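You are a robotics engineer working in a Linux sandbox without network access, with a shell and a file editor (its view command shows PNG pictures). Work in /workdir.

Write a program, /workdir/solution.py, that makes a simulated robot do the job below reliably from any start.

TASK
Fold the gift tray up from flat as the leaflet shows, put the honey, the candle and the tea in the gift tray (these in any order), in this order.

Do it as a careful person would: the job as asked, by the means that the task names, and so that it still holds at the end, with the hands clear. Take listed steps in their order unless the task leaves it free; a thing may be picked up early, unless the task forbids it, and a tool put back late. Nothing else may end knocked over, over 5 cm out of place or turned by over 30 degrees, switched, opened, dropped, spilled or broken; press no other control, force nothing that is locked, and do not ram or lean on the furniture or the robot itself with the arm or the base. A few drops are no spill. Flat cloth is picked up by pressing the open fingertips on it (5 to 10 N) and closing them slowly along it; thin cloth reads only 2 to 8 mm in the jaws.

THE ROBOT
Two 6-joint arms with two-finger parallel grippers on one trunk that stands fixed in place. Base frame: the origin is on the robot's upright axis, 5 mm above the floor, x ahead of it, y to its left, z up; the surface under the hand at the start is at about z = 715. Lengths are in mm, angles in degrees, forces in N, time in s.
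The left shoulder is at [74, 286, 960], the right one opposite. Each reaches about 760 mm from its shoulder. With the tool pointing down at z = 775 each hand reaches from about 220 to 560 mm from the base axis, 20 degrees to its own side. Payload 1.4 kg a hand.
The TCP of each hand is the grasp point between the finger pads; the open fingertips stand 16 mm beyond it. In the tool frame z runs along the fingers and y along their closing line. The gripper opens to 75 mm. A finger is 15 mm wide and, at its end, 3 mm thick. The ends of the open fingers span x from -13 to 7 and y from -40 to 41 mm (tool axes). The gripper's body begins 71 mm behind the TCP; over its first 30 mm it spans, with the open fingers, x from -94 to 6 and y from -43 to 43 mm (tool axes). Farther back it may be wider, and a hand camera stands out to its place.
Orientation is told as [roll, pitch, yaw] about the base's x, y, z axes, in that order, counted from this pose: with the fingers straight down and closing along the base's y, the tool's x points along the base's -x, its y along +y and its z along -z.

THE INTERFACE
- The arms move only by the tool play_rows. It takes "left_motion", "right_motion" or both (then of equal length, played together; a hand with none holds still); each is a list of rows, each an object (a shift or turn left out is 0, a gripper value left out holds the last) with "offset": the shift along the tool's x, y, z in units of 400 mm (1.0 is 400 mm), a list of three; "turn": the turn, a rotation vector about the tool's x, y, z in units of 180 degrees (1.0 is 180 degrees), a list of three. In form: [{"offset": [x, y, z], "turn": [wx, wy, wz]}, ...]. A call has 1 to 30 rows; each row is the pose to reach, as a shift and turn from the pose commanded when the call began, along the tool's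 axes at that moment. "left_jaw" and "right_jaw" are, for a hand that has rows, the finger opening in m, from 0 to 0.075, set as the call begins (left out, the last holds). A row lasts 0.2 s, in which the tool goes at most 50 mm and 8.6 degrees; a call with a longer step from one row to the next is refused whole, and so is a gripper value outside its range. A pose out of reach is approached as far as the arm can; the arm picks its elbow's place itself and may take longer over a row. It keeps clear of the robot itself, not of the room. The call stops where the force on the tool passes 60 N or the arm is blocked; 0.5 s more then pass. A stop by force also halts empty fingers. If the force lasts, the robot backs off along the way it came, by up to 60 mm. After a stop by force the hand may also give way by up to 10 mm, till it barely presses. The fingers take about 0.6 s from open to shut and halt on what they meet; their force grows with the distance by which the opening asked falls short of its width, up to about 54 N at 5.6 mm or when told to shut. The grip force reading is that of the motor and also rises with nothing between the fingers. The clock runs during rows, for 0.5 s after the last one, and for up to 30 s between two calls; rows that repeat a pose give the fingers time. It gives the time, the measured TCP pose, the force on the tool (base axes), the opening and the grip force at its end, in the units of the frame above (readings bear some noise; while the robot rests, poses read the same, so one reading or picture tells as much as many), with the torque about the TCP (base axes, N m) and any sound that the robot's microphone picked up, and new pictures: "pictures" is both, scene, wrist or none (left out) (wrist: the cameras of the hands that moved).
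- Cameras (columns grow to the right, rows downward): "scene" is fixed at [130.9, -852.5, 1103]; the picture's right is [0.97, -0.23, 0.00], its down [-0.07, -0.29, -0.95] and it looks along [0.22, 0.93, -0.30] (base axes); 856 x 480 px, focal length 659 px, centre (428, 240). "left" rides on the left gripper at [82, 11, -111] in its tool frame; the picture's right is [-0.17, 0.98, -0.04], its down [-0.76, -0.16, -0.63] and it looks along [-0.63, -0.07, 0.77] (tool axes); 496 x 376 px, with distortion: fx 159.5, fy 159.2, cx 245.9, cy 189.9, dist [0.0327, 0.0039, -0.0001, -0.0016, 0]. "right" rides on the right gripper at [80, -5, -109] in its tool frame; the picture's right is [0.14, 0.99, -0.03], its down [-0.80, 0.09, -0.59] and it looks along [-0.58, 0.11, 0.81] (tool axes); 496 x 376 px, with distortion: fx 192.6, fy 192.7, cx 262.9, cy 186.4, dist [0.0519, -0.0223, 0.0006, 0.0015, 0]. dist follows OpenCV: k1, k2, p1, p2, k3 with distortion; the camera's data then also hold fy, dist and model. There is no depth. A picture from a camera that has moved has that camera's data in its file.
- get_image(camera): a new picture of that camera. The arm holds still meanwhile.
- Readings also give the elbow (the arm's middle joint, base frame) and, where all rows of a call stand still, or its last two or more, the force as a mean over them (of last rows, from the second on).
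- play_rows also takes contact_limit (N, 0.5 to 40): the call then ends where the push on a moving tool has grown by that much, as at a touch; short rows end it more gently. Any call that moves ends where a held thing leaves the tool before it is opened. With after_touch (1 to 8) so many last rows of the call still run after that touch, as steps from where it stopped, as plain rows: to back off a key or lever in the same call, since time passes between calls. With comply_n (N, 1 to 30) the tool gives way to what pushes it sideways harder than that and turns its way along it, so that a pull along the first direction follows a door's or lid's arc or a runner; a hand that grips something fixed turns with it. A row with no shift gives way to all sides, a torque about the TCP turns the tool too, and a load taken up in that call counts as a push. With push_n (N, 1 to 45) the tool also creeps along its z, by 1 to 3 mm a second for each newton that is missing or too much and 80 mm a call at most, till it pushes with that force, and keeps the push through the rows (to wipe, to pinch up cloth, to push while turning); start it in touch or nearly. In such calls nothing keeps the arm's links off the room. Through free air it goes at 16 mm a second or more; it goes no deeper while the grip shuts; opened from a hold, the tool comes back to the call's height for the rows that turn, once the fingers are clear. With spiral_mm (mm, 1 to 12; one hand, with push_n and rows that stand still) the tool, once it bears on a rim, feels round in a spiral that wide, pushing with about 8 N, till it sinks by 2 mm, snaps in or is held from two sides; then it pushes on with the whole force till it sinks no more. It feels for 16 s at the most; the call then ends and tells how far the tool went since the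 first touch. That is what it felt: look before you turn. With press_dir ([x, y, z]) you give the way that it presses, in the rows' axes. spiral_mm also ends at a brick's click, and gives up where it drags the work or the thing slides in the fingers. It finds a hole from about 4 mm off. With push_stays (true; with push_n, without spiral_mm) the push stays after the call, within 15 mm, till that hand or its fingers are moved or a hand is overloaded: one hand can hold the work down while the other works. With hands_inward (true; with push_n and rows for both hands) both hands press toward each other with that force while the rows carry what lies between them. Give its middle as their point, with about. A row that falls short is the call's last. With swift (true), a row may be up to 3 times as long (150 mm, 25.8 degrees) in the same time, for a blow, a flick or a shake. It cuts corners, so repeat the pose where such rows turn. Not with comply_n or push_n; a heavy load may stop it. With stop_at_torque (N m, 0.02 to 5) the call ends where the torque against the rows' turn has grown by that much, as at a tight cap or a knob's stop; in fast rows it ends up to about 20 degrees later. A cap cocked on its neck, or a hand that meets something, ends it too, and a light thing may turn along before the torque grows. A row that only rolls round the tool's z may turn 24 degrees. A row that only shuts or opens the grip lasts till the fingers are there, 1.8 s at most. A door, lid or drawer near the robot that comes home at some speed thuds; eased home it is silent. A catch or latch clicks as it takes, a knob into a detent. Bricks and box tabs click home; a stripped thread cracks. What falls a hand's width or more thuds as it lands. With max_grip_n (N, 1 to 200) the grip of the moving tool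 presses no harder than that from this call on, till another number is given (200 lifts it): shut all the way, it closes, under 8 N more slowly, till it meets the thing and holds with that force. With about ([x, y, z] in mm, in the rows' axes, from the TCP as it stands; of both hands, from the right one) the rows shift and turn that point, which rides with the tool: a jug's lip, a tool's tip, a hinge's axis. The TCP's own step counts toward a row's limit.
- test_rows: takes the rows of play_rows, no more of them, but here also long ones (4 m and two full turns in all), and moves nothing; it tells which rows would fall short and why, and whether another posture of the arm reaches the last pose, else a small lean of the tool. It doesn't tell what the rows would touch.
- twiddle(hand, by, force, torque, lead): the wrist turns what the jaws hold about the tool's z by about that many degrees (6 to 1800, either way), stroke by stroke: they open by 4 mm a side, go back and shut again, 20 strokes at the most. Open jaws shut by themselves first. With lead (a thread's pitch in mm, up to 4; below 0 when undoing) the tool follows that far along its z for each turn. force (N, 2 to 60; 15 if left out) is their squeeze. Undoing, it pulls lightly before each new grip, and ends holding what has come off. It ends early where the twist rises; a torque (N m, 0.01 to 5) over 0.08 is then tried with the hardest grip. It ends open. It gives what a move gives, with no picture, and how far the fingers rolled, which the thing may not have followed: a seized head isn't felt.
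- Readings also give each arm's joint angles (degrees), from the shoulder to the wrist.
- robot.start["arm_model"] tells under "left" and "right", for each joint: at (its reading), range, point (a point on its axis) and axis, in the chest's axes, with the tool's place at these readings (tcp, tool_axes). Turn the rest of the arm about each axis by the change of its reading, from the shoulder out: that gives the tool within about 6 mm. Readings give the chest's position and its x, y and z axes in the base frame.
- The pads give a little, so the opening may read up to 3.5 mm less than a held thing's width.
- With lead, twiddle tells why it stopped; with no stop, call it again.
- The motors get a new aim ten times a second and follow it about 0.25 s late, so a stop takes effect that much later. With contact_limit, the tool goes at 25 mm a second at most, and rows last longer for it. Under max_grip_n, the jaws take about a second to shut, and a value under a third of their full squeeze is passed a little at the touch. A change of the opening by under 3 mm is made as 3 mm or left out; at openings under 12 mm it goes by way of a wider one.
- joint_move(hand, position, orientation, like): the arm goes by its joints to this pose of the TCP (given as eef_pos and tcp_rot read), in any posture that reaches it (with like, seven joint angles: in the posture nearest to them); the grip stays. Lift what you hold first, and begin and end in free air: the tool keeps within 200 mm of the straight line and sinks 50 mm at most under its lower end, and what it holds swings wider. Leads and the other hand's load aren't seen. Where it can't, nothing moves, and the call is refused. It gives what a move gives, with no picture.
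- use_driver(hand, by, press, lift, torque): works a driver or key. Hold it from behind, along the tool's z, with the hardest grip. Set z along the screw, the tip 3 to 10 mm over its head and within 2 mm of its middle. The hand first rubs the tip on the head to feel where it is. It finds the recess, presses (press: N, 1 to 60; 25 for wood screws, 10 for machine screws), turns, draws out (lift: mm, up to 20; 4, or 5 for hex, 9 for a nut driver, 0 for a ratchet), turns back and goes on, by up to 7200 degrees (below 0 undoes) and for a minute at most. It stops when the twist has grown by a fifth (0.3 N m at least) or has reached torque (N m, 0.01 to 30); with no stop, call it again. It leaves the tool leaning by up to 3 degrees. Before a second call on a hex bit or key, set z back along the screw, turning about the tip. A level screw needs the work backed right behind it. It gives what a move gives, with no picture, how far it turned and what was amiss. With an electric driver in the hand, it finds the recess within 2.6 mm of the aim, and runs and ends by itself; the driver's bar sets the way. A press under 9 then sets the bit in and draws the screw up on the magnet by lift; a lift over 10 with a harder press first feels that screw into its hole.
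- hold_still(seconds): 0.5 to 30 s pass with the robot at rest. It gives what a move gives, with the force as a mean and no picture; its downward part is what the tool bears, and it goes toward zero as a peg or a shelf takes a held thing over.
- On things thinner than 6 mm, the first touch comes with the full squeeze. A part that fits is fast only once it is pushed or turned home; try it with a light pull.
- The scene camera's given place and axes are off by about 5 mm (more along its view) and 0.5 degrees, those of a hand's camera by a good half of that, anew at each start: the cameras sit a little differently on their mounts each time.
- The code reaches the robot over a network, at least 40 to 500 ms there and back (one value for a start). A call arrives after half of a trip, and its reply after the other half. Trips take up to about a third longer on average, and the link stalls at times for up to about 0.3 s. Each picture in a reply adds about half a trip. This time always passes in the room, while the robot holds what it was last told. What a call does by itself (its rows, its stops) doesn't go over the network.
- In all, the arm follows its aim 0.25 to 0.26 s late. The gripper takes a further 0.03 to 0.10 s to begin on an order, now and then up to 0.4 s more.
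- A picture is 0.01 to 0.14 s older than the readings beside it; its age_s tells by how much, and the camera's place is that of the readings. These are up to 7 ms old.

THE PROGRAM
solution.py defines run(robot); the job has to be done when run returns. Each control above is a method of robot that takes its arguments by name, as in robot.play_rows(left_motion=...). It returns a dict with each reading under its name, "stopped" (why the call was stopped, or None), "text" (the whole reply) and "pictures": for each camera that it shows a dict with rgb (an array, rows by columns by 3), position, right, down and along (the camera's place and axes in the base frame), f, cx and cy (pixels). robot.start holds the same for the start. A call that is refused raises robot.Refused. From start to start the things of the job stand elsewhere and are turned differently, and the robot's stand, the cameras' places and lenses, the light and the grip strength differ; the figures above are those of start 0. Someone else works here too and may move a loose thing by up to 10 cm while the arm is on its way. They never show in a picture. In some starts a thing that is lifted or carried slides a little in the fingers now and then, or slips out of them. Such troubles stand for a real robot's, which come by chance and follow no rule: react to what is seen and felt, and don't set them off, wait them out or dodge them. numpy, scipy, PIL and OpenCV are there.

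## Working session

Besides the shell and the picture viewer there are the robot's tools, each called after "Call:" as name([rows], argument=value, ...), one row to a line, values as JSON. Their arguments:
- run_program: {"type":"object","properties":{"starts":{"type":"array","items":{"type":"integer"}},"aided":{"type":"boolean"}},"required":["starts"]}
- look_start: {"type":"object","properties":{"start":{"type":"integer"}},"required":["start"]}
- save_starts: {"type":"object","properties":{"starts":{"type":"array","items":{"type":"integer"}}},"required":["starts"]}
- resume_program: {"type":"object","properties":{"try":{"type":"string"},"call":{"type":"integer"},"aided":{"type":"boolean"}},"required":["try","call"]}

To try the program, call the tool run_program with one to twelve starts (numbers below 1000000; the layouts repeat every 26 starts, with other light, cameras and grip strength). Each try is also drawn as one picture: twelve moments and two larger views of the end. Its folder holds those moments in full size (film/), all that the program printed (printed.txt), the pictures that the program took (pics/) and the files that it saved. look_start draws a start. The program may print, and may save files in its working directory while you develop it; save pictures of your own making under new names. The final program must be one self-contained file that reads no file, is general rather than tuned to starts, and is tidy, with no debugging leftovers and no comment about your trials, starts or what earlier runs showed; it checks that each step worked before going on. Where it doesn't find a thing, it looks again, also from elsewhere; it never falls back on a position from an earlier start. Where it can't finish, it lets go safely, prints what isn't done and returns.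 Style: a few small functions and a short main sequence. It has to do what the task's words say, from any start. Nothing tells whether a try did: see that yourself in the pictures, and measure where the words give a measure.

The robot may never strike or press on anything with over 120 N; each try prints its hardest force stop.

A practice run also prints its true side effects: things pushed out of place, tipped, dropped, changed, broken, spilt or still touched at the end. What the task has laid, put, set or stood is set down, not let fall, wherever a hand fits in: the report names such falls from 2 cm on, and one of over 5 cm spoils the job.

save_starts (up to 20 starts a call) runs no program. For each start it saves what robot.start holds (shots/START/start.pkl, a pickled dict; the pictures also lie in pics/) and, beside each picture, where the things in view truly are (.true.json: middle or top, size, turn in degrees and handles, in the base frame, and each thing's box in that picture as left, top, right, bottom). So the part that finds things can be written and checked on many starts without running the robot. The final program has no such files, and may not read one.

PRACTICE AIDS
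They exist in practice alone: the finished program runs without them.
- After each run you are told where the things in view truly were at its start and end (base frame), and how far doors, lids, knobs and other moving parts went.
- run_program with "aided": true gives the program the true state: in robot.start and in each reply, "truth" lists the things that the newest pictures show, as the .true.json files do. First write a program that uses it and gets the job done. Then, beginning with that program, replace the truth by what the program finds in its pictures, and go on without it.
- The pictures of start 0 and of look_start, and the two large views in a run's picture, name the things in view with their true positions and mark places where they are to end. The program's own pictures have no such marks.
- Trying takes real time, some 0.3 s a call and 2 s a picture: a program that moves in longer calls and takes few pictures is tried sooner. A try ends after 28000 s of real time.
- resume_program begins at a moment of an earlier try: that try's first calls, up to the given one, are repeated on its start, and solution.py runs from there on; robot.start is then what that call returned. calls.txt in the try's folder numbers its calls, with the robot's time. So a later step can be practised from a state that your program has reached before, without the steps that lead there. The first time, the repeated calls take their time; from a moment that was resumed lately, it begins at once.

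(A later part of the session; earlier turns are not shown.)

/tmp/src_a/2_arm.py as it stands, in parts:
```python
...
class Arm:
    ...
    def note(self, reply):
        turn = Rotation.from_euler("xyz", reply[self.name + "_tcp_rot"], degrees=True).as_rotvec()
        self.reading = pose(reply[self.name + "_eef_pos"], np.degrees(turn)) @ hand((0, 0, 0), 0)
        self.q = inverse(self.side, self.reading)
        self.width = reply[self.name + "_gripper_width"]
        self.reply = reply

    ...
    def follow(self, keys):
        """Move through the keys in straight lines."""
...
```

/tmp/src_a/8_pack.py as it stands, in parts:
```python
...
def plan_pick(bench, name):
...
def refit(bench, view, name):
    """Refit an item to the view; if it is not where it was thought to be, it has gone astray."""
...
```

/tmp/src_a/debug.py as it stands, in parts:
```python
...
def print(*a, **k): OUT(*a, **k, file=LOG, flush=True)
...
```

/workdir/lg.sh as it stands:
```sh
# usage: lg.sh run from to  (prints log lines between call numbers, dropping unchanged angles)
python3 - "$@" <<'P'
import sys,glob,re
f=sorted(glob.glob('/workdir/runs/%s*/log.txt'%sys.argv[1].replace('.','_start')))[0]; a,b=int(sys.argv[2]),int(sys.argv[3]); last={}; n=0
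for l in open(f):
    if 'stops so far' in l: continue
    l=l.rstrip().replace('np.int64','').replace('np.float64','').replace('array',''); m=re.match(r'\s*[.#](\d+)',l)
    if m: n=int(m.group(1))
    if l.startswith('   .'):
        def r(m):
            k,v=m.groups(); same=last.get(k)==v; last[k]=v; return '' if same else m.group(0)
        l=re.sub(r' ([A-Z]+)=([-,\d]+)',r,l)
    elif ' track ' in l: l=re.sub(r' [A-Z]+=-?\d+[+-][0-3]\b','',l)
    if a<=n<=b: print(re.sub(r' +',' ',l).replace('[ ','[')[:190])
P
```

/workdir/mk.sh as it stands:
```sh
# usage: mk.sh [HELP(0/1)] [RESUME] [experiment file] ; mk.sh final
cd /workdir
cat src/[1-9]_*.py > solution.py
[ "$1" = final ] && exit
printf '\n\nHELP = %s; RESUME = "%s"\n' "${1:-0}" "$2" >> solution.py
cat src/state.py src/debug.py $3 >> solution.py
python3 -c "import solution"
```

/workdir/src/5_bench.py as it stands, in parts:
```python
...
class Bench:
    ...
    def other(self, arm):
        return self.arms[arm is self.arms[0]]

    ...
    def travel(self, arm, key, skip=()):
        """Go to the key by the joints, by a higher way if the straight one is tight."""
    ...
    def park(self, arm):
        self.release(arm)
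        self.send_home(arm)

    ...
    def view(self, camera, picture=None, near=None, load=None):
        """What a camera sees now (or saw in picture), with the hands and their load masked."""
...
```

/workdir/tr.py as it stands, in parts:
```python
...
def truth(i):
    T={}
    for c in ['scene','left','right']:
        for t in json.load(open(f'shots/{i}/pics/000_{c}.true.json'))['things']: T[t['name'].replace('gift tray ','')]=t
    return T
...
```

```bash
cd /workdir && sh lg.sh 066.2 318 351 | grep -E "BW=|PLAN" | cut -c1-150; echo; sh lg.sh 066.6 250 312 | grep -E "[BF]W=|PLAN" | cut -c1-150; for r in 3 6 7; do n=$(grep -m1 "TEXT.*blocked" runs/066_start$r/log.txt | sed -E 's/#([0-9]+).*/\1/'); echo "-- $r"; sh lg.sh 066.$r $((n-22)) $((n+1)) | grep -E "PLAN|TEXT|^ \.($((n-3))|$((n-2))|$((n-1))|$n) " | cut -c1-170; done; grep -h "TEXT.*blocked" runs/066_start[67]/log.txt | cut -c1-80
```

```text
#321 t716 PLAN 0.6 r hold_stroke [] + 1.0 l end_stroke ['left outer', 90, -10, 35]
 .333 r [9 -55 4] err [9 0 0] F [-5 1 34] w 0.0 g 40.0 (373,-11,-2) BW=79
 .335 l [-2 225 85] err [-2 0 -3] F [0 1 2] w 0.0 g 42.6 (374,-11,-2) BW=78
#336 track (374,-11,-2) d[2.3 0.2 -0.1] 2.3 tilt0 BW=78+7

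 .250 l [38 60 14] err [-3 2 -2] F [-2 2 1] w 0.0 g 45.0 (414,74,2) BW=89 LBE=149
 .251 l [20 120 25] err [-2 1 -2] F [0 0 -2] w 0.0 g 44.8 (414,74,2) BW=85 LBE=82
#254 t575 PLAN 0.7 l hold_stroke [] + 1.0 r ear_stroke ['right front ear', (-75), 0, ([8.5, -8.5])]
 .272 r [-44 -61 16] err [-1 -2 -3] F [-1 -2 2] w 0.0 g 44.2 (413,74,2) FW=86 RFE=155
 .273 r [-25 -118 29] err [-1 0 -3] F [4 2 -2] w 0.0 g 44.5 (413,74,2) FW=85 RFE=86
#276 t628 PLAN 0.5 l hold_stroke [] + 1.0 r ear_stroke ['right back ear', (-15), 0, ([-12., 0.])]
 .281 r [33 -67 15] err [-3 -5 -2] F [-4 -4 1] w 0.0 g 44.3 (413,74,2) BW=80 LBE=81 RBE=154
#285 t650 PLAN 1.0 r hold_stroke [] + 1.0 l nudge_stroke ['left outer', 0, 90, 0, 8]
#310 t701 PLAN 0.9 r hold_stroke [] + 1.0 l end_stroke ['left outer', 90, 0, 42]
-- 3
 .195 r [28 -88 21] err [-4 -3 -9] F [6 2 1] w 36.7 g 2.3 (395,83,-1) BW=132
 .196 r [27 -87 21] err [2 -2 -7] F [6 2 6] w 37.0 g 3.8 (395,83,-1) BW=135 LBE=-1 RBE=-1
 .197 r [24 -87 19] err [5 -2 -3] F [5 0 16] w 37.2 g 4.5 (395,83,-1) BW=139 LBE=-9 RBE=-9
#198 TEXT stopped in row 23 (right hand): the arm was blocked (hand on something outside); the commanded pose is now the measured one
 .198 r [23 -89 13] err [0 0 0] F [0 -1 6] w 36.5 g 1.2 (395,83,-1) BW=141 LBE=-19 RBE=-19
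-- 6
#95 t220 PLAN 1.0 l wall_stroke ['back wall', -35, -90, 0, 40]
 .105 l [89 30 3] err [4 -5 4] F [8 -2 27] w 67.7 g 0.4 (445,70,-1)
 .106 l [90 30 5] err [5 -5 6] F [3 0 27] w 67.8 g 0.1 (445,70,-1)
 .107 l [88 31 -2] err [3 -4 -1] F [-1 0 31] w 67.4 g 15.7 (445,70,-1)
#108 TEXT stopped in row 30 (left hand): the arm was blocked (hand on something outside); the commanded pose is now the measured one
 .108 l [53 36 4] err [0 0 0] F [-5 3 8] w 12.4 g 0.0 (441,72,0) BW=5
-- 7
#43 t82 PLAN 1.0 l wall_stroke ['back wall', -70, -90, 0, 40]
 .54 l [91 68 7] err [7 -2 8] F [6 -2 28] w 68.2 g 0.1 (459,69,6)
 .55 l [92 68 7] err [8 -2 8] F [3 0 27] w 68.3 g 0.0 (459,69,6)
 .56 l [90 69 1] err [5 -1 2] F [-4 2 33] w 67.8 g 12.5 (459,69,6)
#57 TEXT stopped in row 30 (left hand): the arm was blocked; the commanded pose is now the measured one
 .57 l [74 73 16] err [0 0 0] F [-3 2 4] w 55.0 g 0.0 (453,70,6) BW=21
#108 TEXT stopped in row 30 (left hand): the arm was blocked (hand on something 
#133 TEXT stopped in row 30 (left hand): the arm was blocked (hand on something 
#57 TEXT stopped in row 30 (left hand): the arm was blocked; the commanded pose 
#82 TEXT stopped in row 11 (left hand): the arm was blocked; the commanded pose 
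```

```bash
cd /workdir && python3 e7.py 066.4 400 476 0 12; sh lg.sh 066.4 480 760 | grep -B4 -A1 "TEXT.*60 N" | cut -c1-170; ls runs/066_start4/s*.pkl runs/066_start2/s*.pkl | sed 's/.*\///' | tr '\n' ' '
```

```text
405 right  -90, 0, 42]
 422 in-84,23 out-84,23 e-2,-3 F0,1 51/57/48 88/88/85/86
 423 in-55,14 out-55,14 e5,2 F-1,1 51/57/48 88/88/85/86
 424 in-47,30 out-47,30 e5,2 F0,-2 51/57/48 88/88/85/86
 425 in-35,47 out-48,40 e3,-1 F0,-2 51/57/48 88/88/85/86
 426 in-23,62 out-63,41 e1,-1 F0,-2 51/57/48 88/88/85/86
 427 in-10,74 out-49,53 e0,-1 F0,-2 51/57/48 88/88/85/86
 428 in7,77 out-33,56 e-1,-1 F-2,0 51/57/48 88/88/85/86
 429 in24,70 out-17,51 e0,0 F-2,0 51/57/48 88/88/85/85
 430 in27,63 out-15,48 e-6,7 F-5,6 50/70/49 88/88/85/85
 431 in29,55 out-15,46 e-7,15 F-5,10 49/78/40 88/88/85/85
 432 in12,28 out-30,32 e-24,10 F-6,6 25/86/41 89/88/82/84
 433 in1,24 out-31,28 e-26,14 F0,14 17/95/34 89/88/80/80
445 right  -90, 0, 42]
 454 in-85,24 out-85,24 e-3,-2 F0,2 21/58/48 88/89/85/84
 455 in-55,14 out-55,14 e5,3 F-1,1 21/58/48 88/89/85/84
 456 in-48,29 out-48,29 e4,1 F0,-3 28/58/48 88/89/85/84
 457 in-35,48 out-48,40 e3,-1 F-1,-2 23/58/48 88/89/85/84
 458 in-23,62 out-63,41 e1,-1 F0,-2 23/58/48 88/89/85/84
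 459 in-10,75 out-50,54 e0,0 F0,-2 23/58/48 88/89/85/84
 460 in8,78 out-32,57 e0,0 F-3,1 23/58/48 88/89/85/84
 461 in24,71 out-17,53 e0,1 F-3,1 27/63/51 88/89/85/84
 462 in30,60 out-12,45 e-3,4 F-3,4 26/71/57 88/89/85/84
 463 in32,53 out-13,44 e-5,13 F-5,8 26/71/57 88/89/84/84
 464 in28,22 out-15,23 e-8,3 F-3,1 10/84/73 90/89/89/89
 465 in17,13 out-11,14 e-8,1 F0,3 11/92/80 90/89/95/95
 .696 r [3 -100 19] err [3 -1 5] F [3 1 1] w 2.8 g 20.9 (371,60,0) RFE=91 RBE=91 RO=12 RT=58 RI=48
 .697 r [1 -100 19] err [1 1 4] F [-2 -5 3] w 3.9 g 27.9 (371,60,0)
 .698 r [1 -104 19] err [1 0 3] F [-2 -6 2] w 5.9 g 27.5 (371,60,0) RFE=88 RBE=88
 .699 r [2 -108 20] err [2 -2 2] F [-2 -7 3] w 7.8 g 28.6 (371,60,0) RFE=85 RBE=85
#700 TEXT stopped in row 3 (left hand): the force on the tool passed its limit at 60 N (the readings are from after the stop); the commanded pose is now the measured one
 .700 r [-1 -106 17] err [0 0 0] F [-3 -2 1] w 39.8 g 0.0 (370,59,-1) RBE=84 RT=55 RI=45
s108.pkl s128.pkl s143.pkl s161.pkl s177.pkl s204.pkl s234.pkl s255.pkl s264.pkl s286.pkl s295.pkl s321.pkl s367.pkl s399.pkl s43.pkl s431.pkl s463.pkl s494.pkl s527.pkl s560.pkl s592.pkl s62.pkl s624.pkl s657.pkl s79.pkl s107.pkl s126.pkl s142.pkl s159.pkl s184.pkl s215.pkl s224.pkl s233.pkl s254.pkl s263.pkl s288.pkl s332.pkl s358.pkl s405.pkl s43.pkl s445.pkl s477.pkl s509.pkl s540.pkl s571.pkl s603.pkl s61.pkl s636.pkl s659.pkl s714.pkl s78.pkl 
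```

```bash
cd /workdir && cat src/8_pack.py; sh lg.sh 066.7 420 520 | sed -E 's/ \([-0-9,]+\)//; s/ err \[[^]]*\]//' | grep -v track | awk '/tea/{f=1} f' | head -32 | cut -c1-150
```

```text
# ---------------------------------------------------------------- packing

GRIPS = {"honey": 22, "candle": 16, "tea": 2.5}
BERTHS = [(-24, 56), (-24, -56), (24, 0)]


def pick_stroke(bench, name, heading, tilt, slack, _):
    """Take an item by its sides, a little below its top, and lift it."""
    item = bench.things[name]
    footing, height = item.footing(), np.ptp(item.corners()[:, 2])
    T = footing @ pose((0, 0, max(22, height - 22)), (0, 0, heading)) @ hand((0, 0, 0), 0, (tilt, 0)) @ pose((3, 0, 14))
    width = np.ptp(item.corners() @ T[:3, 1])
    wide, hold = min(75, width + slack), dict(jaw=0, grip=GRIPS[name])
    return [Key(raised(T @ pose((0, 0, -45)), 40), wide), Key(T @ pose((0, 0, -45)), wide, rest=0), Key(T, wide, exact=True),
            Key(T, width, rest=6, **hold), Key(raised(T, 80), width, load=item.moved(inv(T) @ item.T), **hold)]


def put_stroke(held, spot, heading, tray):
    """Set the item of the key held down in the tray, press it lightly on the base and let go."""
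    hold = inv(held.load.moved(held.T @ held.load.T).footing()) @ held.T
    T = tray.T @ pose((*spot, 3), (0, 0, heading + 90 - bearing(hold[:3, 1]))) @ hold
    width, wide, shut = held.width, min(75, held.width + 16), dict(jaw=0, grip=held.grip, load=held.load)
    return [Key(raised(T, 75), width, **shut), Key(raised(T, 40), width, rest=0, **shut),
            Key(raised(T, 16), width, exact=True, **shut), Key(raised(T, -2), width, -2 * UP, speed=25, rest=2, **shut),
            Key(raised(T, -2), wide, rest=3), Key(raised(T, 30), wide, rest=0, speed=40), Key(raised(T, 80), wide)]


def plan_pick(bench, name):
    item = bench.things[name]
    any_way = item.radius and item.T[2, 2] > 0.5
    options = []
    for arm, heading, tilt, slack in product(bench.arms, range(0, 360, 15 if any_way else 90), (0, -15, 15, -30, -40, -50), (34, 18)):
        width = np.ptp(item.corners() @ (item.footing() @ pose(turn=(0, 0, heading)))[:3, 1])
        cost = abs(tilt) / 100 + width / 50 - slack / 80 + distance(arm.foot, item.T) / 2000
        options += [(cost, arm, partial(pick_stroke, bench, name, heading, tilt, slack))] * int(width < 62)
    return bench.choose(options, bench.tray, [name])


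def plan_put(bench, arm, held):
    shifts = [(0, 0), (10, 0), (-10, 0), (0, 8), (0, -8), (0, 25), (0, -25), (48, 0), (-48, 0)]
    options = [(norm(shift) / 80, arm, partial(put_stroke, held, np.add(berth, shift), heading))
               for berth, shift, heading in product(BERTHS, shifts, range(-135, 136, 15))]
    return bench.choose(options, bench.tray)[2]


def refit(bench, view, name):
    """Refit an item to the view; if it is not where it was thought to be, it has gone astray."""
    item = bench.things.pop(name)
    fitted, error = fit_item([item_evidence(view, bench.things.values(), bench.tray)], item, False)
    if error < 0.15 and distance(item.T, fitted.T) < 18:
        bench.things[name] = fitted
    else:
        bench.astray[name] = item


def round_up(bench):
    """Find the items that have gone astray, looking first where they were last."""
    for name, item in list(bench.astray.items()):
        arm = min(bench.arms, key=lambda arm: distance(arm.foot, item.T))
        bench.park(bench.other(arm))
        inspect(bench, arm)
        views = [bench.view(arm.name)]
        for heading, aside in ((30, 40), (-30, -40)):
            bench.hover(arm, np.r_[item.T[:2, 3] + (0, aside), bench.tray.T[2, 3]], 170, heading)
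            views.append(bench.view(arm.name))
        bench.things[name] = search(bench, item, views, False)
        del bench.astray[name]


def take(bench, name):
    """Pick an item up; gives the arm and the keys that it went through."""
    clearance, arm, stroke = plan_pick(bench, name)
    if clearance < 0:
        raise Setback("there is no room to take the " + name)
    bench.park(bench.other(arm))
    bench.release(arm)
    bench.travel(arm, stroke(bench.tray)[0])
    refit(bench, bench.view(arm.name, near=bench.things[name]), name)
    if bench.astray:
        raise Setback("the %s has moved" % name)
    keys = stroke(bench.tray)
    bench.astray[name] = bench.things.pop(name)
    arm.follow(keys)
    if arm.width < 25:
        raise Setback("the %s is not in the jaws" % name)
    return arm, keys


def carry(bench, name):
    """Take one item to the tray and see that it, and all that were there, are in it."""
    arm, pick = take(bench, name)
    held = pick[-1]
    try:
        bench.travel(arm, plan_put(bench, arm, held)(bench.tray)[0])
        track(bench, arm, load=held.load)
        put = plan_put(bench, arm, held)(bench.tray)
        bench.travel(arm, put[0])
    except Setback:
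        bench.astray[name] = held.load.moved(arm.here() @ held.load.T)
        if arm.width > 25:
            bench.travel(arm, held)
            arm.follow(pick[::-1])
        raise
    arm.follow(put[1:4])
    bench.astray[name] = held.load.moved(raised(put[3].T, 2) @ held.load.T)
    arm.follow(put[4:])
    bench.things[name] = bench.astray.pop(name)
    inspect(bench, arm)
    view = bench.view(arm.name)
    for packed in [name for name in GRIPS if name not in unpacked(bench)]:
        refit(bench, view, packed)


def unpacked(bench):
    def inside(item):
        return (np.abs(apply(inv(bench.tray.T), item.T[:3, 3])[:2]) < (54, 82)).all()

    return [name for name in GRIPS if name in bench.astray or not inside(bench.things[name])]


def pack_next(bench):
    round_up(bench)
    if unpacked(bench):
        carry(bench, max(unpacked(bench), key=lambda name: plan_pick(bench, name)[0]))


def pack(bench):
    with suppress(Setback):
        centre(bench)
    repeat(bench, partial(pack_next, bench), lambda: not unpacked(bench), 12, "put all three items in the tray")


#494 refit True tea d[3.4 -5. 4. ] size[-0.8 -0.9 8.1] r0.0 yaw0 tilt0
 .495 r [105 -356 124] F [6 2 0] w 74.0 g 0.0
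 .496 r [104 -356 39] F [0 0 2] w 74.0 g 0.0
 .497 r [105 -356 41] F [-1 0 -1] w 74.0 g 0.1
#498 TEXT heard: crack
 .498 r [105 -357 42] F [0 1 0] w 31.1 g 0.2 T=97,-351,-3,0
 .499 r [104 -356 117] F [0 1 -3] w 31.3 g 5.4 T=96,-351,71,0
 .501 r [-29 -55 119] F [-4 -3 -2] w 31.3 g 5.3 T=-26,-59,70,0
 .503 r [-29 -53 119] F [-4 -3 -1] w 31.3 g 5.0 H=-21,51,1,0 C=28,-2,2,0 T=-26,-57,69,0
 .504 r [-30 -53 58] F [2 0 0] w 31.3 g 4.9 T=-26,-58,9,0
 .505 r [-29 -57 57] F [0 -1 -3] w 31.3 g 5.1 T=-27,-59,8,1
 .506 r [-27 -55 62] F [1 1 -3] w 31.3 g 5.8 T=-25,-58,13,0
 .507 r [-26 -54 64] F [1 1 -2] w 31.3 g 4.8 T=-24,-57,15,0
 .508 r [-27 -55 50] F [1 -1 5] w 31.3 g 5.6 T=-25,-58,1,0
 .509 r [-25 -53 47] F [0 0 -1] w 56.3 g 0.1 T=-25,-58,2,0
 .510 r [-24 -53 135] F [0 0 -1] w 56.3 g 0.1
 .511 r [-21 -47 126] F [4 3 0] w 0.0 g 37.1
#513 refit True honey d[52.1 -48. 6.8] size[0. 0. 6.4] r-1.3 yaw0 tilt0
#513 refit True candle d[-46.5 56.5 3. ] size[0. 0. -0.3] r1.1 yaw0 tilt0
#513 refit True tea d[-4.7 -0.6 5.3] size[-0.8 -0.9 8.1] r0.0 yaw-4 tilt0
Done: the tray is folded and the honey, the candle and the tea stand in it.
 .514 r [-150 -438 200] F [2 0 0] w 0.0 g 37.5 H=-21,50,-1,0 C=28,-3,0,0 T=-25,-58,0,0
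END calls 514 time 1034.9 cpu 69
```

```bash
cd /workdir && for f in $(grep -l "refit True tea" runs/0[4-6]*/log.txt); do r=$(echo $f | sed -E 's/runs\/([0-9]+)_start([0-9]+).*/\1.\2/'); echo "== $r"; sh lg.sh $r 0 2000 | sed -E 's/ \([-0-9,]+\)//; s/ err \[[^]]*\]//; s/ [HC]=[-0-9,]+//g' | grep -v track | awk '/refit True tea/{if(!d){f=7;d=1}} f{print; f--}' | sed -E 's/ [lr] \[[^]]*\]//' | cut -c1-90 | sed -n '1p;4,7p' | tr '\n' '|'; echo; done; grep -l crack runs/*/log.txt; python3 - <<'P'
import json
for i in (0,3,6,7):
    for t in json.load(open('/workdir/shots/%d/pics/000_scene.true.json'%i)) if 1 else 0:
        if isinstance(t,dict) and t['name']=='tea': print(i,t)
P
```

```text
== 042.3
#616 refit True tea d[2.1 -0.1 0.4] size[-1.7 -2.5 0.8] r0.0 yaw0 tilt0| .619 F [3 1 -1] w 74.2 g 0.1| .620 F [4 2 -2] w 74.2 g 0.2| .621 F [4 1 -2] w 74.2 g 0.1| .622 F [3 1 0] w 42.2 g 6.9 T=83,-211,-2,0|
== 064.0
#818 refit True tea d[1.5 -2.4 0.1] size[1.9 1. -0.9] r0.0 yaw0 tilt0| .821 F [0 0 -1] w 73.8 g 0.2| .822 F [1 0 -2] w 73.8 g 0.1| .823 F [3 -1 0] w 73.8 g 0.1| .824 F [2 0 0] w 37.6 g 3.0 T=-4,-388,-2,0|
== 066.3
#501 refit True tea d[0.7 1.9 0.5] size[-1.8 -2.4 1. ] r0.0 yaw1 tilt0| .504 F [0 1 -2] w 74.2 g 0.0| .505 F [0 0 -2] w 74.2 g 0.1| .506 F [0 -1 -2] w 74.2 g 0.1| .507 F [1 1 1] w 42.2 g 6.4 T=71,-190,-3,0|
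== 066.6
#476 refit True tea d[1. -2.8 -1.2] size[1. 0. -2.3] r0.0 yaw0 tilt0| .479 F [-3 0 1] w 73.9 g 0.2| .480 F [-3 1 1] w 73.9 g 0.1| .481 F [-3 0 0] w 39.1 g 6.0 T=-18,-321,-3,0| .482 F [0 0 -3] w 39.1 g 6.3 T=-23,-321,75,1|
== 066.7
#494 refit True tea d[3.4 -5. 4. ] size[-0.8 -0.9 8.1] r0.0 yaw0 tilt0| .497 F [-1 0 -1] w 74.0 g 0.1|#498 TEXT heard: crack| .498 F [0 1 0] w 31.1 g 0.2 T=97,-351,-3,0| .499 F [0 1 -3] w 31.3 g 5.4 T=96,-351,71,0|
runs/039_start4/log.txt
runs/041_start4/log.txt
runs/066_start7/log.txt
```

```bash
cd /workdir && cat > exp.py <<'P'

def experiment(b):
    c, arm, stroke = plan_pick(b, 'tea'); print('plan', c, stroke.args[1:], b.robot.truth['tea'])
    b.park(b.other(arm)); b.travel(arm, stroke(b.tray)[0]); refit(b, b.view(arm.name, near=b.things['tea']), 'tea')
    keys = stroke(b.tray); arm.follow(keys[:3]); T = keys[2].T; rng = np.random.default_rng(1)
    def jaw(w, g, n):
        r = b.robot.play_rows(**{arm.name + '_motion': [{}] * n, arm.name + '_jaw': w / 1000, 'max_grip_n': g}); arm.note(r)
        if 'crack' in r['text']: print('X CRACK', w, g, arm.width); raise RuntimeError('crack')
        return '%.1f>%.1f/%.1f' % (w, arm.width, r[arm.name + '_gripper_force'])
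    for i in range(5):
        w = 46 + 3.2 * i / 5; out = [jaw(w, 200, 2)]
        while arm.width < w + 1 and w > 25: w -= 3.2; out.append(jaw(w, 2.5, 2))
        print('X C', *out)
    for g in (1, 2.5):
        for i in range(12):
            jaw(rng.uniform(60, 75), 200, 2); t = b.robot.time; print('X', g, jaw(0, g, 7), '%.1f' % (b.robot.time - t), jaw(0, g, 1))
P
sh mk.sh 0 066_start7/s43 exp.py
```

```text
(no output)
```

Call:
resume_program(try="066_start7", call=43, aided=true)

```text
start 7: the program ran to its end; ended at 91 s after 2 calls; force stops 0; side effects: none; picture: runs/067_start7/film.png
truly, at the start (base frame, mm): gift tray middle [457.0, 69.0, 728.0], turned -84.0 degrees; honey middle [421.0, 461.0, 755.0], turned -155.0 degrees; gift tray inside top [461.0, 70.0, 729.0], turned -84.0 degrees; candle middle [599.0, -89.0, 759.0], turned -139.0 degrees; tea middle [526.0, -249.0, 763.0], turned 121.0 degrees; gift tray left front ear middle [353.0, 189.0, 728.0], turned to 0.0 degrees (shut 90.0, open 0.0); gift tray left outer wall middle [445.0, 199.0, 728.0], turned to 0.0 degrees (shut 90.0, open 0.0); gift tray left wall top middle [442.0, 228.0, 728.0], turned to 0.0 degrees (shut 90.0, open 0.0); gift tray left inner wall middle [439.0, 258.0, 728.0], turned to 0.0 degrees (shut 90.0, open 0.0); gift tray front wall middle [365.0, 60.0, 728.0], turned to 0.0 degrees (shut 90.0, open 0.0); gift tray left back ear middle [536.0, 207.0, 728.0], turned to 0.0 degrees (shut 90.0, open 0.0); gift tray back wall middle [550.0, 78.0, 728.0], turned to 0.0 degrees (shut 90.0, open 0.0); gift tray right front ear middle [379.0, -69.0, 728.0], turned to 0.0 degrees (shut 90.0, open 0.0); gift tray right outer wall middle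 [470.0, -60.0, 728.0], turned to 0.0 degrees (shut 90.0, open 0.0); gift tray right wall top middle [473.0, -90.0, 728.0], turned to 0.0 degrees (shut 90.0, open 0.0); leaflet middle [701.0, 144.0, 846.0], turned -76.0 degrees
truly, at the end (base frame, mm): gift tray middle [457.0, 69.0, 728.0], turned -84.0 degrees; honey middle [421.0, 461.0, 755.0], turned -155.0 degrees; gift tray inside top [461.0, 70.0, 729.0], turned -84.0 degrees; candle middle [599.0, -89.0, 759.0], turned -139.0 degrees; tea middle [526.0, -249.0, 763.0], turned 121.0 degrees; gift tray right inner wall middle [476.0, -119.0, 728.0], turned to 0.0 degrees (shut 90.0, open 0.0); gift tray right wall top middle [473.0, -90.0, 728.0], turned to 0.0 degrees (shut 90.0, open 0.0); gift tray right outer wall middle [470.0, -60.0, 728.0], turned to 0.0 degrees (shut 90.0, open 0.0); gift tray right back ear middle [561.0, -51.0, 728.0], turned to 0.0 degrees (shut 90.0, open 0.0); gift tray right front ear middle [379.0, -69.0, 728.0], turned to 0.0 degrees (shut 90.0, open 0.0); gift tray left front ear middle [353.0, 189.0, 728.0], turned to 0.0 degrees (shut 90.0, open 0.0); gift tray left inner wall middle [439.0, 258.0, 728.0], turned to 0.0 degrees (shut 90.0, open 0.0); gift tray left wall top middle [442.0, 228.0, 728.0], turned to 0.0 degrees (shut 90.0, open 0.0); gift tray left outer wall middle [445.0, 199.0, 728.0], turned to 0.0 degrees (shut 90.0, open 0.0); gift tray back wall middle [550.0, 78.0, 728.0], turned to 0.0 degrees (shut 90.0, open 0.0); gift tray left back ear middle [536.0, 207.0, 728.0], turned to 0.0 degrees (shut 90.0, open 0.0)
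truly, parts that move: gift tray left front ear turns from 90 (shut) to 0 (open) degrees: 0 at the start, 0 to 0 on the way, 0 at the end; gift tray left outer wall turns from 90 (shut) to 0 (open) degrees: 0 at the start, 0 to 0 on the way, 0 at the end; gift tray left wall top turns from 90 (shut) to 0 (open) degrees: 0 at the start, 0 to 0 on the way, 0 at the end; gift tray left inner wall turns from 90 (shut) to 0 (open) degrees: 0 at the start, 0 to 0 on the way, 0 at the end; gift tray front wall turns from 90 (shut) to 0 (open) degrees: 0 at the start, 0 to 0 on the way, 0 at the end; gift tray left back ear turns from 90 (shut) to 0 (open) degrees: 0 at the start, 0 to 0 on the way, 0 at the end; gift tray back wall turns from 90 (shut) to 0 (open) degrees: 0 at the start, 0 to 0 on the way, 0 at the end; gift tray right front ear turns from 90 (shut) to 0 (open) degrees: 0 at the start, 0 to 0 on the way, 0 at the end
KeyError: 'tea'
END calls 45 time 90.5 cpu 0
```

```bash
cd /workdir && grep -E "^X|^plan|TEXT" runs/067*/log.txt | cut -c1-260
```

```text
plan 1 ('tea', 0, 0, 34) {'name': 'tea', 'centre': [526.0, -249.0, 763.0], 'size': [56.0, 41.0, 73.0], 'yaw': 121.0, 'tilt': 0, 'foot_top_z': [726.0, 799.0]}
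```

```bash
cd /workdir && grep refit runs/067*/log.txt; grep -A4 survey runs/066_start7/log.txt | cut -c1-150; sed -i "s/    keys = stroke(b.tray); arm.follow/    b.things['tea'] = true_item(b.robot.truth, 'tea'); b.things['tea'].T = GAUGE @ b.things['tea'].T; keys = stroke(b.tray); arm.follow/" exp.py; sh mk.sh 0 066_start7/s43 exp.py; sed -n 181,240p src/4_vision.py
```

```text
#45 refit False tea (526,-249,121) d[-1.4  9.7  4. ] size[-0.8 -0.9  8.1] r0.0 yaw-23 tilt0
#43 survey (457,69,6) d[ 7.1  6.6 -0.9] 0.6 tilt0  1
   honey (421,461,-155) d[ 177.9 -546.8    3.7] size[0.  0.  6.4] r-1.3 yaw0 tilt0
   candle (599,-89,-139) d[-186.1  542.9   -0.2] size[ 0.   0.  -0.3] r1.1 yaw0 tilt0
   tea (526,-249,121) d[-1.4  9.7  4. ] size[-0.8 -0.9  8.1] r0.0 yaw-23 tilt0
#43 t82 STEP back wall
def item_evidence(view, others, tray):
    """Items stand out from the table and the card; where other things show, the picture tells nothing."""
    bodies = [thing.corners() for thing in others]
    walls = [panel.corners() for panel in tray.solids()]
    heart = apply(tray.T, Solid(np.eye(4), (30, 30, 3)).corners())
    return Evidence(view, np.max([view.yellow, view.green, view.bright], 0), bodies + walls, bodies + walls + [heart])


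def item_miss(evidence, item, scale):
    """All of the colour has to lie on the item and all of its top has to show it; its sides may be labelled or dark."""
    P = item.corners()
    whole, top = (evidence.miss([(points, 1)], scale) for points in (P, P[P[:, 2] > P[:, 2].max() - 5]))
    return np.minimum(whole, 0.3 * whole) + 0.7 * np.maximum(top, 0)


def fit_item(evidences, item, loose):
    """Fit an item's place and turn, and if loose the size of a standing one; gives the item and its misfit."""
    def changed(x):
        grown = np.r_[x, 0, 0, 0][3:6] / 2
        T = footing @ pose((x[0], x[1], grown[2]), (0, 0, 3 * x[2])) @ inv(footing) @ item.T
        return Solid(T, item.half + UP * grown, item.radius + grown[0]) if item.radius else Solid(T, item.half + grown)

    def miss(x, scale):
        return np.concatenate([item_miss(e, changed(x), scale) for e in evidences]) / len(evidences) ** 0.5

    footing = item.footing()
    item = changed(refine(miss, (30, 30, 10, 2, 0.7, 3)[:6 if loose else 3], (4, 2, 1)))
    return item, np.median([misfit(e.view, [(item.corners(), 1)], item_miss(e, item, 2)) for e in evidences])


def find_item(views, model, others, tray, new):
    """An item like model that is none of the others, or None. Round items are yellow and the box is green.

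    A new one stands upright and is of unknown size; one that has gone astray may lie on its side.
    """
    def colour(view):
        return (view.yellow if model.radius else view.green) * (1 - view.draw([(t.corners(), 1) for t in others]))

    def error(guess, scale=2):
        return sum(norm(item_miss(e, guess, scale)) ** 2 for e in evidences)

    z = tray.T[2, 3]
    votes = mean_map(views, colour, z + np.array([20, 40, 55]))
    score = blur(votes, 2) - 2 * blur(votes, 14)
    for _ in range(4):
        cell = np.unravel_index(score.argmax(), score.shape)
        guesses = list(zip(*(model.postures(pose((*GRID[cell], z), (0, 0, a))) for a in range(0, 180, 20))))
        evidences = [item_evidence(view, others, tray) for view in views if view.shows(guesses[0][0].corners()).mean() > 0.6]
        if score[cell] > 0.08 and evidences:
            fits = [fit_item(evidences, min(turns, key=error), new) for turns in guesses[:1 if new else 3]]
            item, share = min(fits, key=lambda fit: error(fit[0], 1))
            if share < 0.15 and np.abs(item.half - model.half).max() * new < 10 and abs(item.radius - model.radius) < 6:
                return item
        score[norm(GRID - GRID[cell], axis=2) < 50] = 0
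    return None
```

Call:
resume_program(try="066_start7", call=43, aided=true)

```text
start 7: the program ran to its end; ended at 140 s after 36 calls; force stops 0; side effects: gift tea broken; gift tea is still touched; picture: runs/068_start7/film.png
truly, at the start (base frame, mm): gift tray middle [457.0, 69.0, 728.0], turned -84.0 degrees; honey middle [421.0, 461.0, 755.0], turned -155.0 degrees; gift tray inside top [461.0, 70.0, 729.0], turned -84.0 degrees; candle middle [599.0, -89.0, 759.0], turned -139.0 degrees; tea middle [526.0, -249.0, 763.0], turned 121.0 degrees; gift tray left front ear middle [353.0, 189.0, 728.0], turned to 0.0 degrees (shut 90.0, open 0.0); gift tray left outer wall middle [445.0, 199.0, 728.0], turned to 0.0 degrees (shut 90.0, open 0.0); gift tray left wall top middle [442.0, 228.0, 728.0], turned to 0.0 degrees (shut 90.0, open 0.0); gift tray left inner wall middle [439.0, 258.0, 728.0], turned to 0.0 degrees (shut 90.0, open 0.0); gift tray front wall middle [365.0, 60.0, 728.0], turned to 0.0 degrees (shut 90.0, open 0.0); gift tray left back ear middle [536.0, 207.0, 728.0], turned to 0.0 degrees (shut 90.0, open 0.0); gift tray back wall middle [550.0, 78.0, 728.0], turned to 0.0 degrees (shut 90.0, open 0.0); gift tray right front ear middle [379.0, -69.0, 728.0], turned to 0.0 degrees (shut 90.0, open 0.0); gift tray right outer wall middle [470.0, -60.0, 728.0], turned to 0.0 degrees (shut 90.0, open 0.0); gift tray right wall top middle [473.0, -90.0, 728.0], turned to 0.0 degrees (shut 90.0, open 0.0); leaflet middle [701.0, 144.0, 846.0], turned -76.0 degrees
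truly, at the end (base frame, mm): gift tray middle [457.0, 69.0, 728.0], turned -84.0 degrees; honey middle [421.0, 461.0, 755.0], turned -155.0 degrees; gift tray inside top [461.0, 70.0, 729.0], turned -84.0 degrees; candle middle [599.0, -89.0, 759.0], turned -139.0 degrees; tea middle [523.0, -251.0, 763.0], turned 120.0 degrees; gift tray right inner wall middle [476.0, -119.0, 728.0], turned to 0.0 degrees (shut 90.0, open 0.0); gift tray right wall top middle [473.0, -90.0, 728.0], turned to 0.0 degrees (shut 90.0, open 0.0); gift tray right outer wall middle [470.0, -60.0, 728.0], turned to 0.0 degrees (shut 90.0, open 0.0); gift tray right back ear middle [561.0, -51.0, 728.0], turned to 0.0 degrees (shut 90.0, open 0.0); gift tray right front ear middle [379.0, -69.0, 728.0], turned to 0.0 degrees (shut 90.0, open 0.0); gift tray left front ear middle [353.0, 189.0, 728.0], turned to 0.0 degrees (shut 90.0, open 0.0); gift tray left inner wall middle [439.0, 258.0, 728.0], turned to 0.0 degrees (shut 90.0, open 0.0); gift tray left wall top middle [442.0, 228.0, 728.0], turned to 0.0 degrees (shut 90.0, open 0.0); gift tray left outer wall middle [445.0, 199.0, 728.0], turned to 0.0 degrees (shut 90.0, open 0.0); gift tray back wall middle [550.0, 78.0, 728.0], turned to 0.0 degrees (shut 90.0, open 0.0); gift tray front wall middle [365.0, 60.0, 728.0], turned to 0.0 degrees (shut 90.0, open 0.0)
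truly, parts that move: gift tray left front ear turns from 90 (shut) to 0 (open) degrees: 0 at the start, 0 to 0 on the way, 0 at the end; gift tray left outer wall turns from 90 (shut) to 0 (open) degrees: 0 at the start, 0 to 0 on the way, 0 at the end; gift tray left wall top turns from 90 (shut) to 0 (open) degrees: 0 at the start, 0 to 0 on the way, 0 at the end; gift tray left inner wall turns from 90 (shut) to 0 (open) degrees: 0 at the start, 0 to 0 on the way, 0 at the end; gift tray front wall turns from 90 (shut) to 0 (open) degrees: 0 at the start, 0 to 0 on the way, 0 at the end; gift tray left back ear turns from 90 (shut) to 0 (open) degrees: 0 at the start, 0 to 0 on the way, 0 at the end; gift tray back wall turns from 90 (shut) to 0 (open) degrees: 0 at the start, 0 to 0 on the way, 0 at the end; gift tray right front ear turns from 90 (shut) to 0 (open) degrees: 0 at the start, 0 to 0 on the way, 0 at the end
    if 'crack' in r['text']: print('X CRACK', w, g, arm.width); raise RuntimeError('crack')
RuntimeError: crack
END calls 79 time 139.9 cpu 0
```

```bash
cd /workdir && grep -E "^X|TEXT" runs/068*/log.txt | cut -c1-260
```

```text
X C 46.0>46.3/0.0 42.8>43.3/0.0 39.6>39.8/2.5 36.4>39.8/2.8
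#58 TEXT stopped in row 2 (right hand): the held thing left the tool; the commanded pose is now the measured one
X C 46.6>46.9/0.0 43.4>43.9/0.0 40.2>40.9/0.0 37.0>37.4/1.3 33.8>37.0/5.4
X C 47.3>47.0/0.1 44.1>43.0/0.1 40.9>40.0/0.0 37.7>37.4/2.8 34.5>37.4/2.6
X C 47.9>47.5/0.2 44.7>43.4/0.1 41.5>40.6/0.2 38.3>37.8/1.7 35.1>37.8/1.6
X C 48.6>48.8/0.1 45.4>44.8/0.0 42.2>41.8/0.1 39.0>38.8/0.0 35.8>37.0/5.9
X 1 0.0>38.0/1.0 4.1 0.0>38.0/0.5
#79 TEXT heard: crack
X CRACK 0 1 30.6
```

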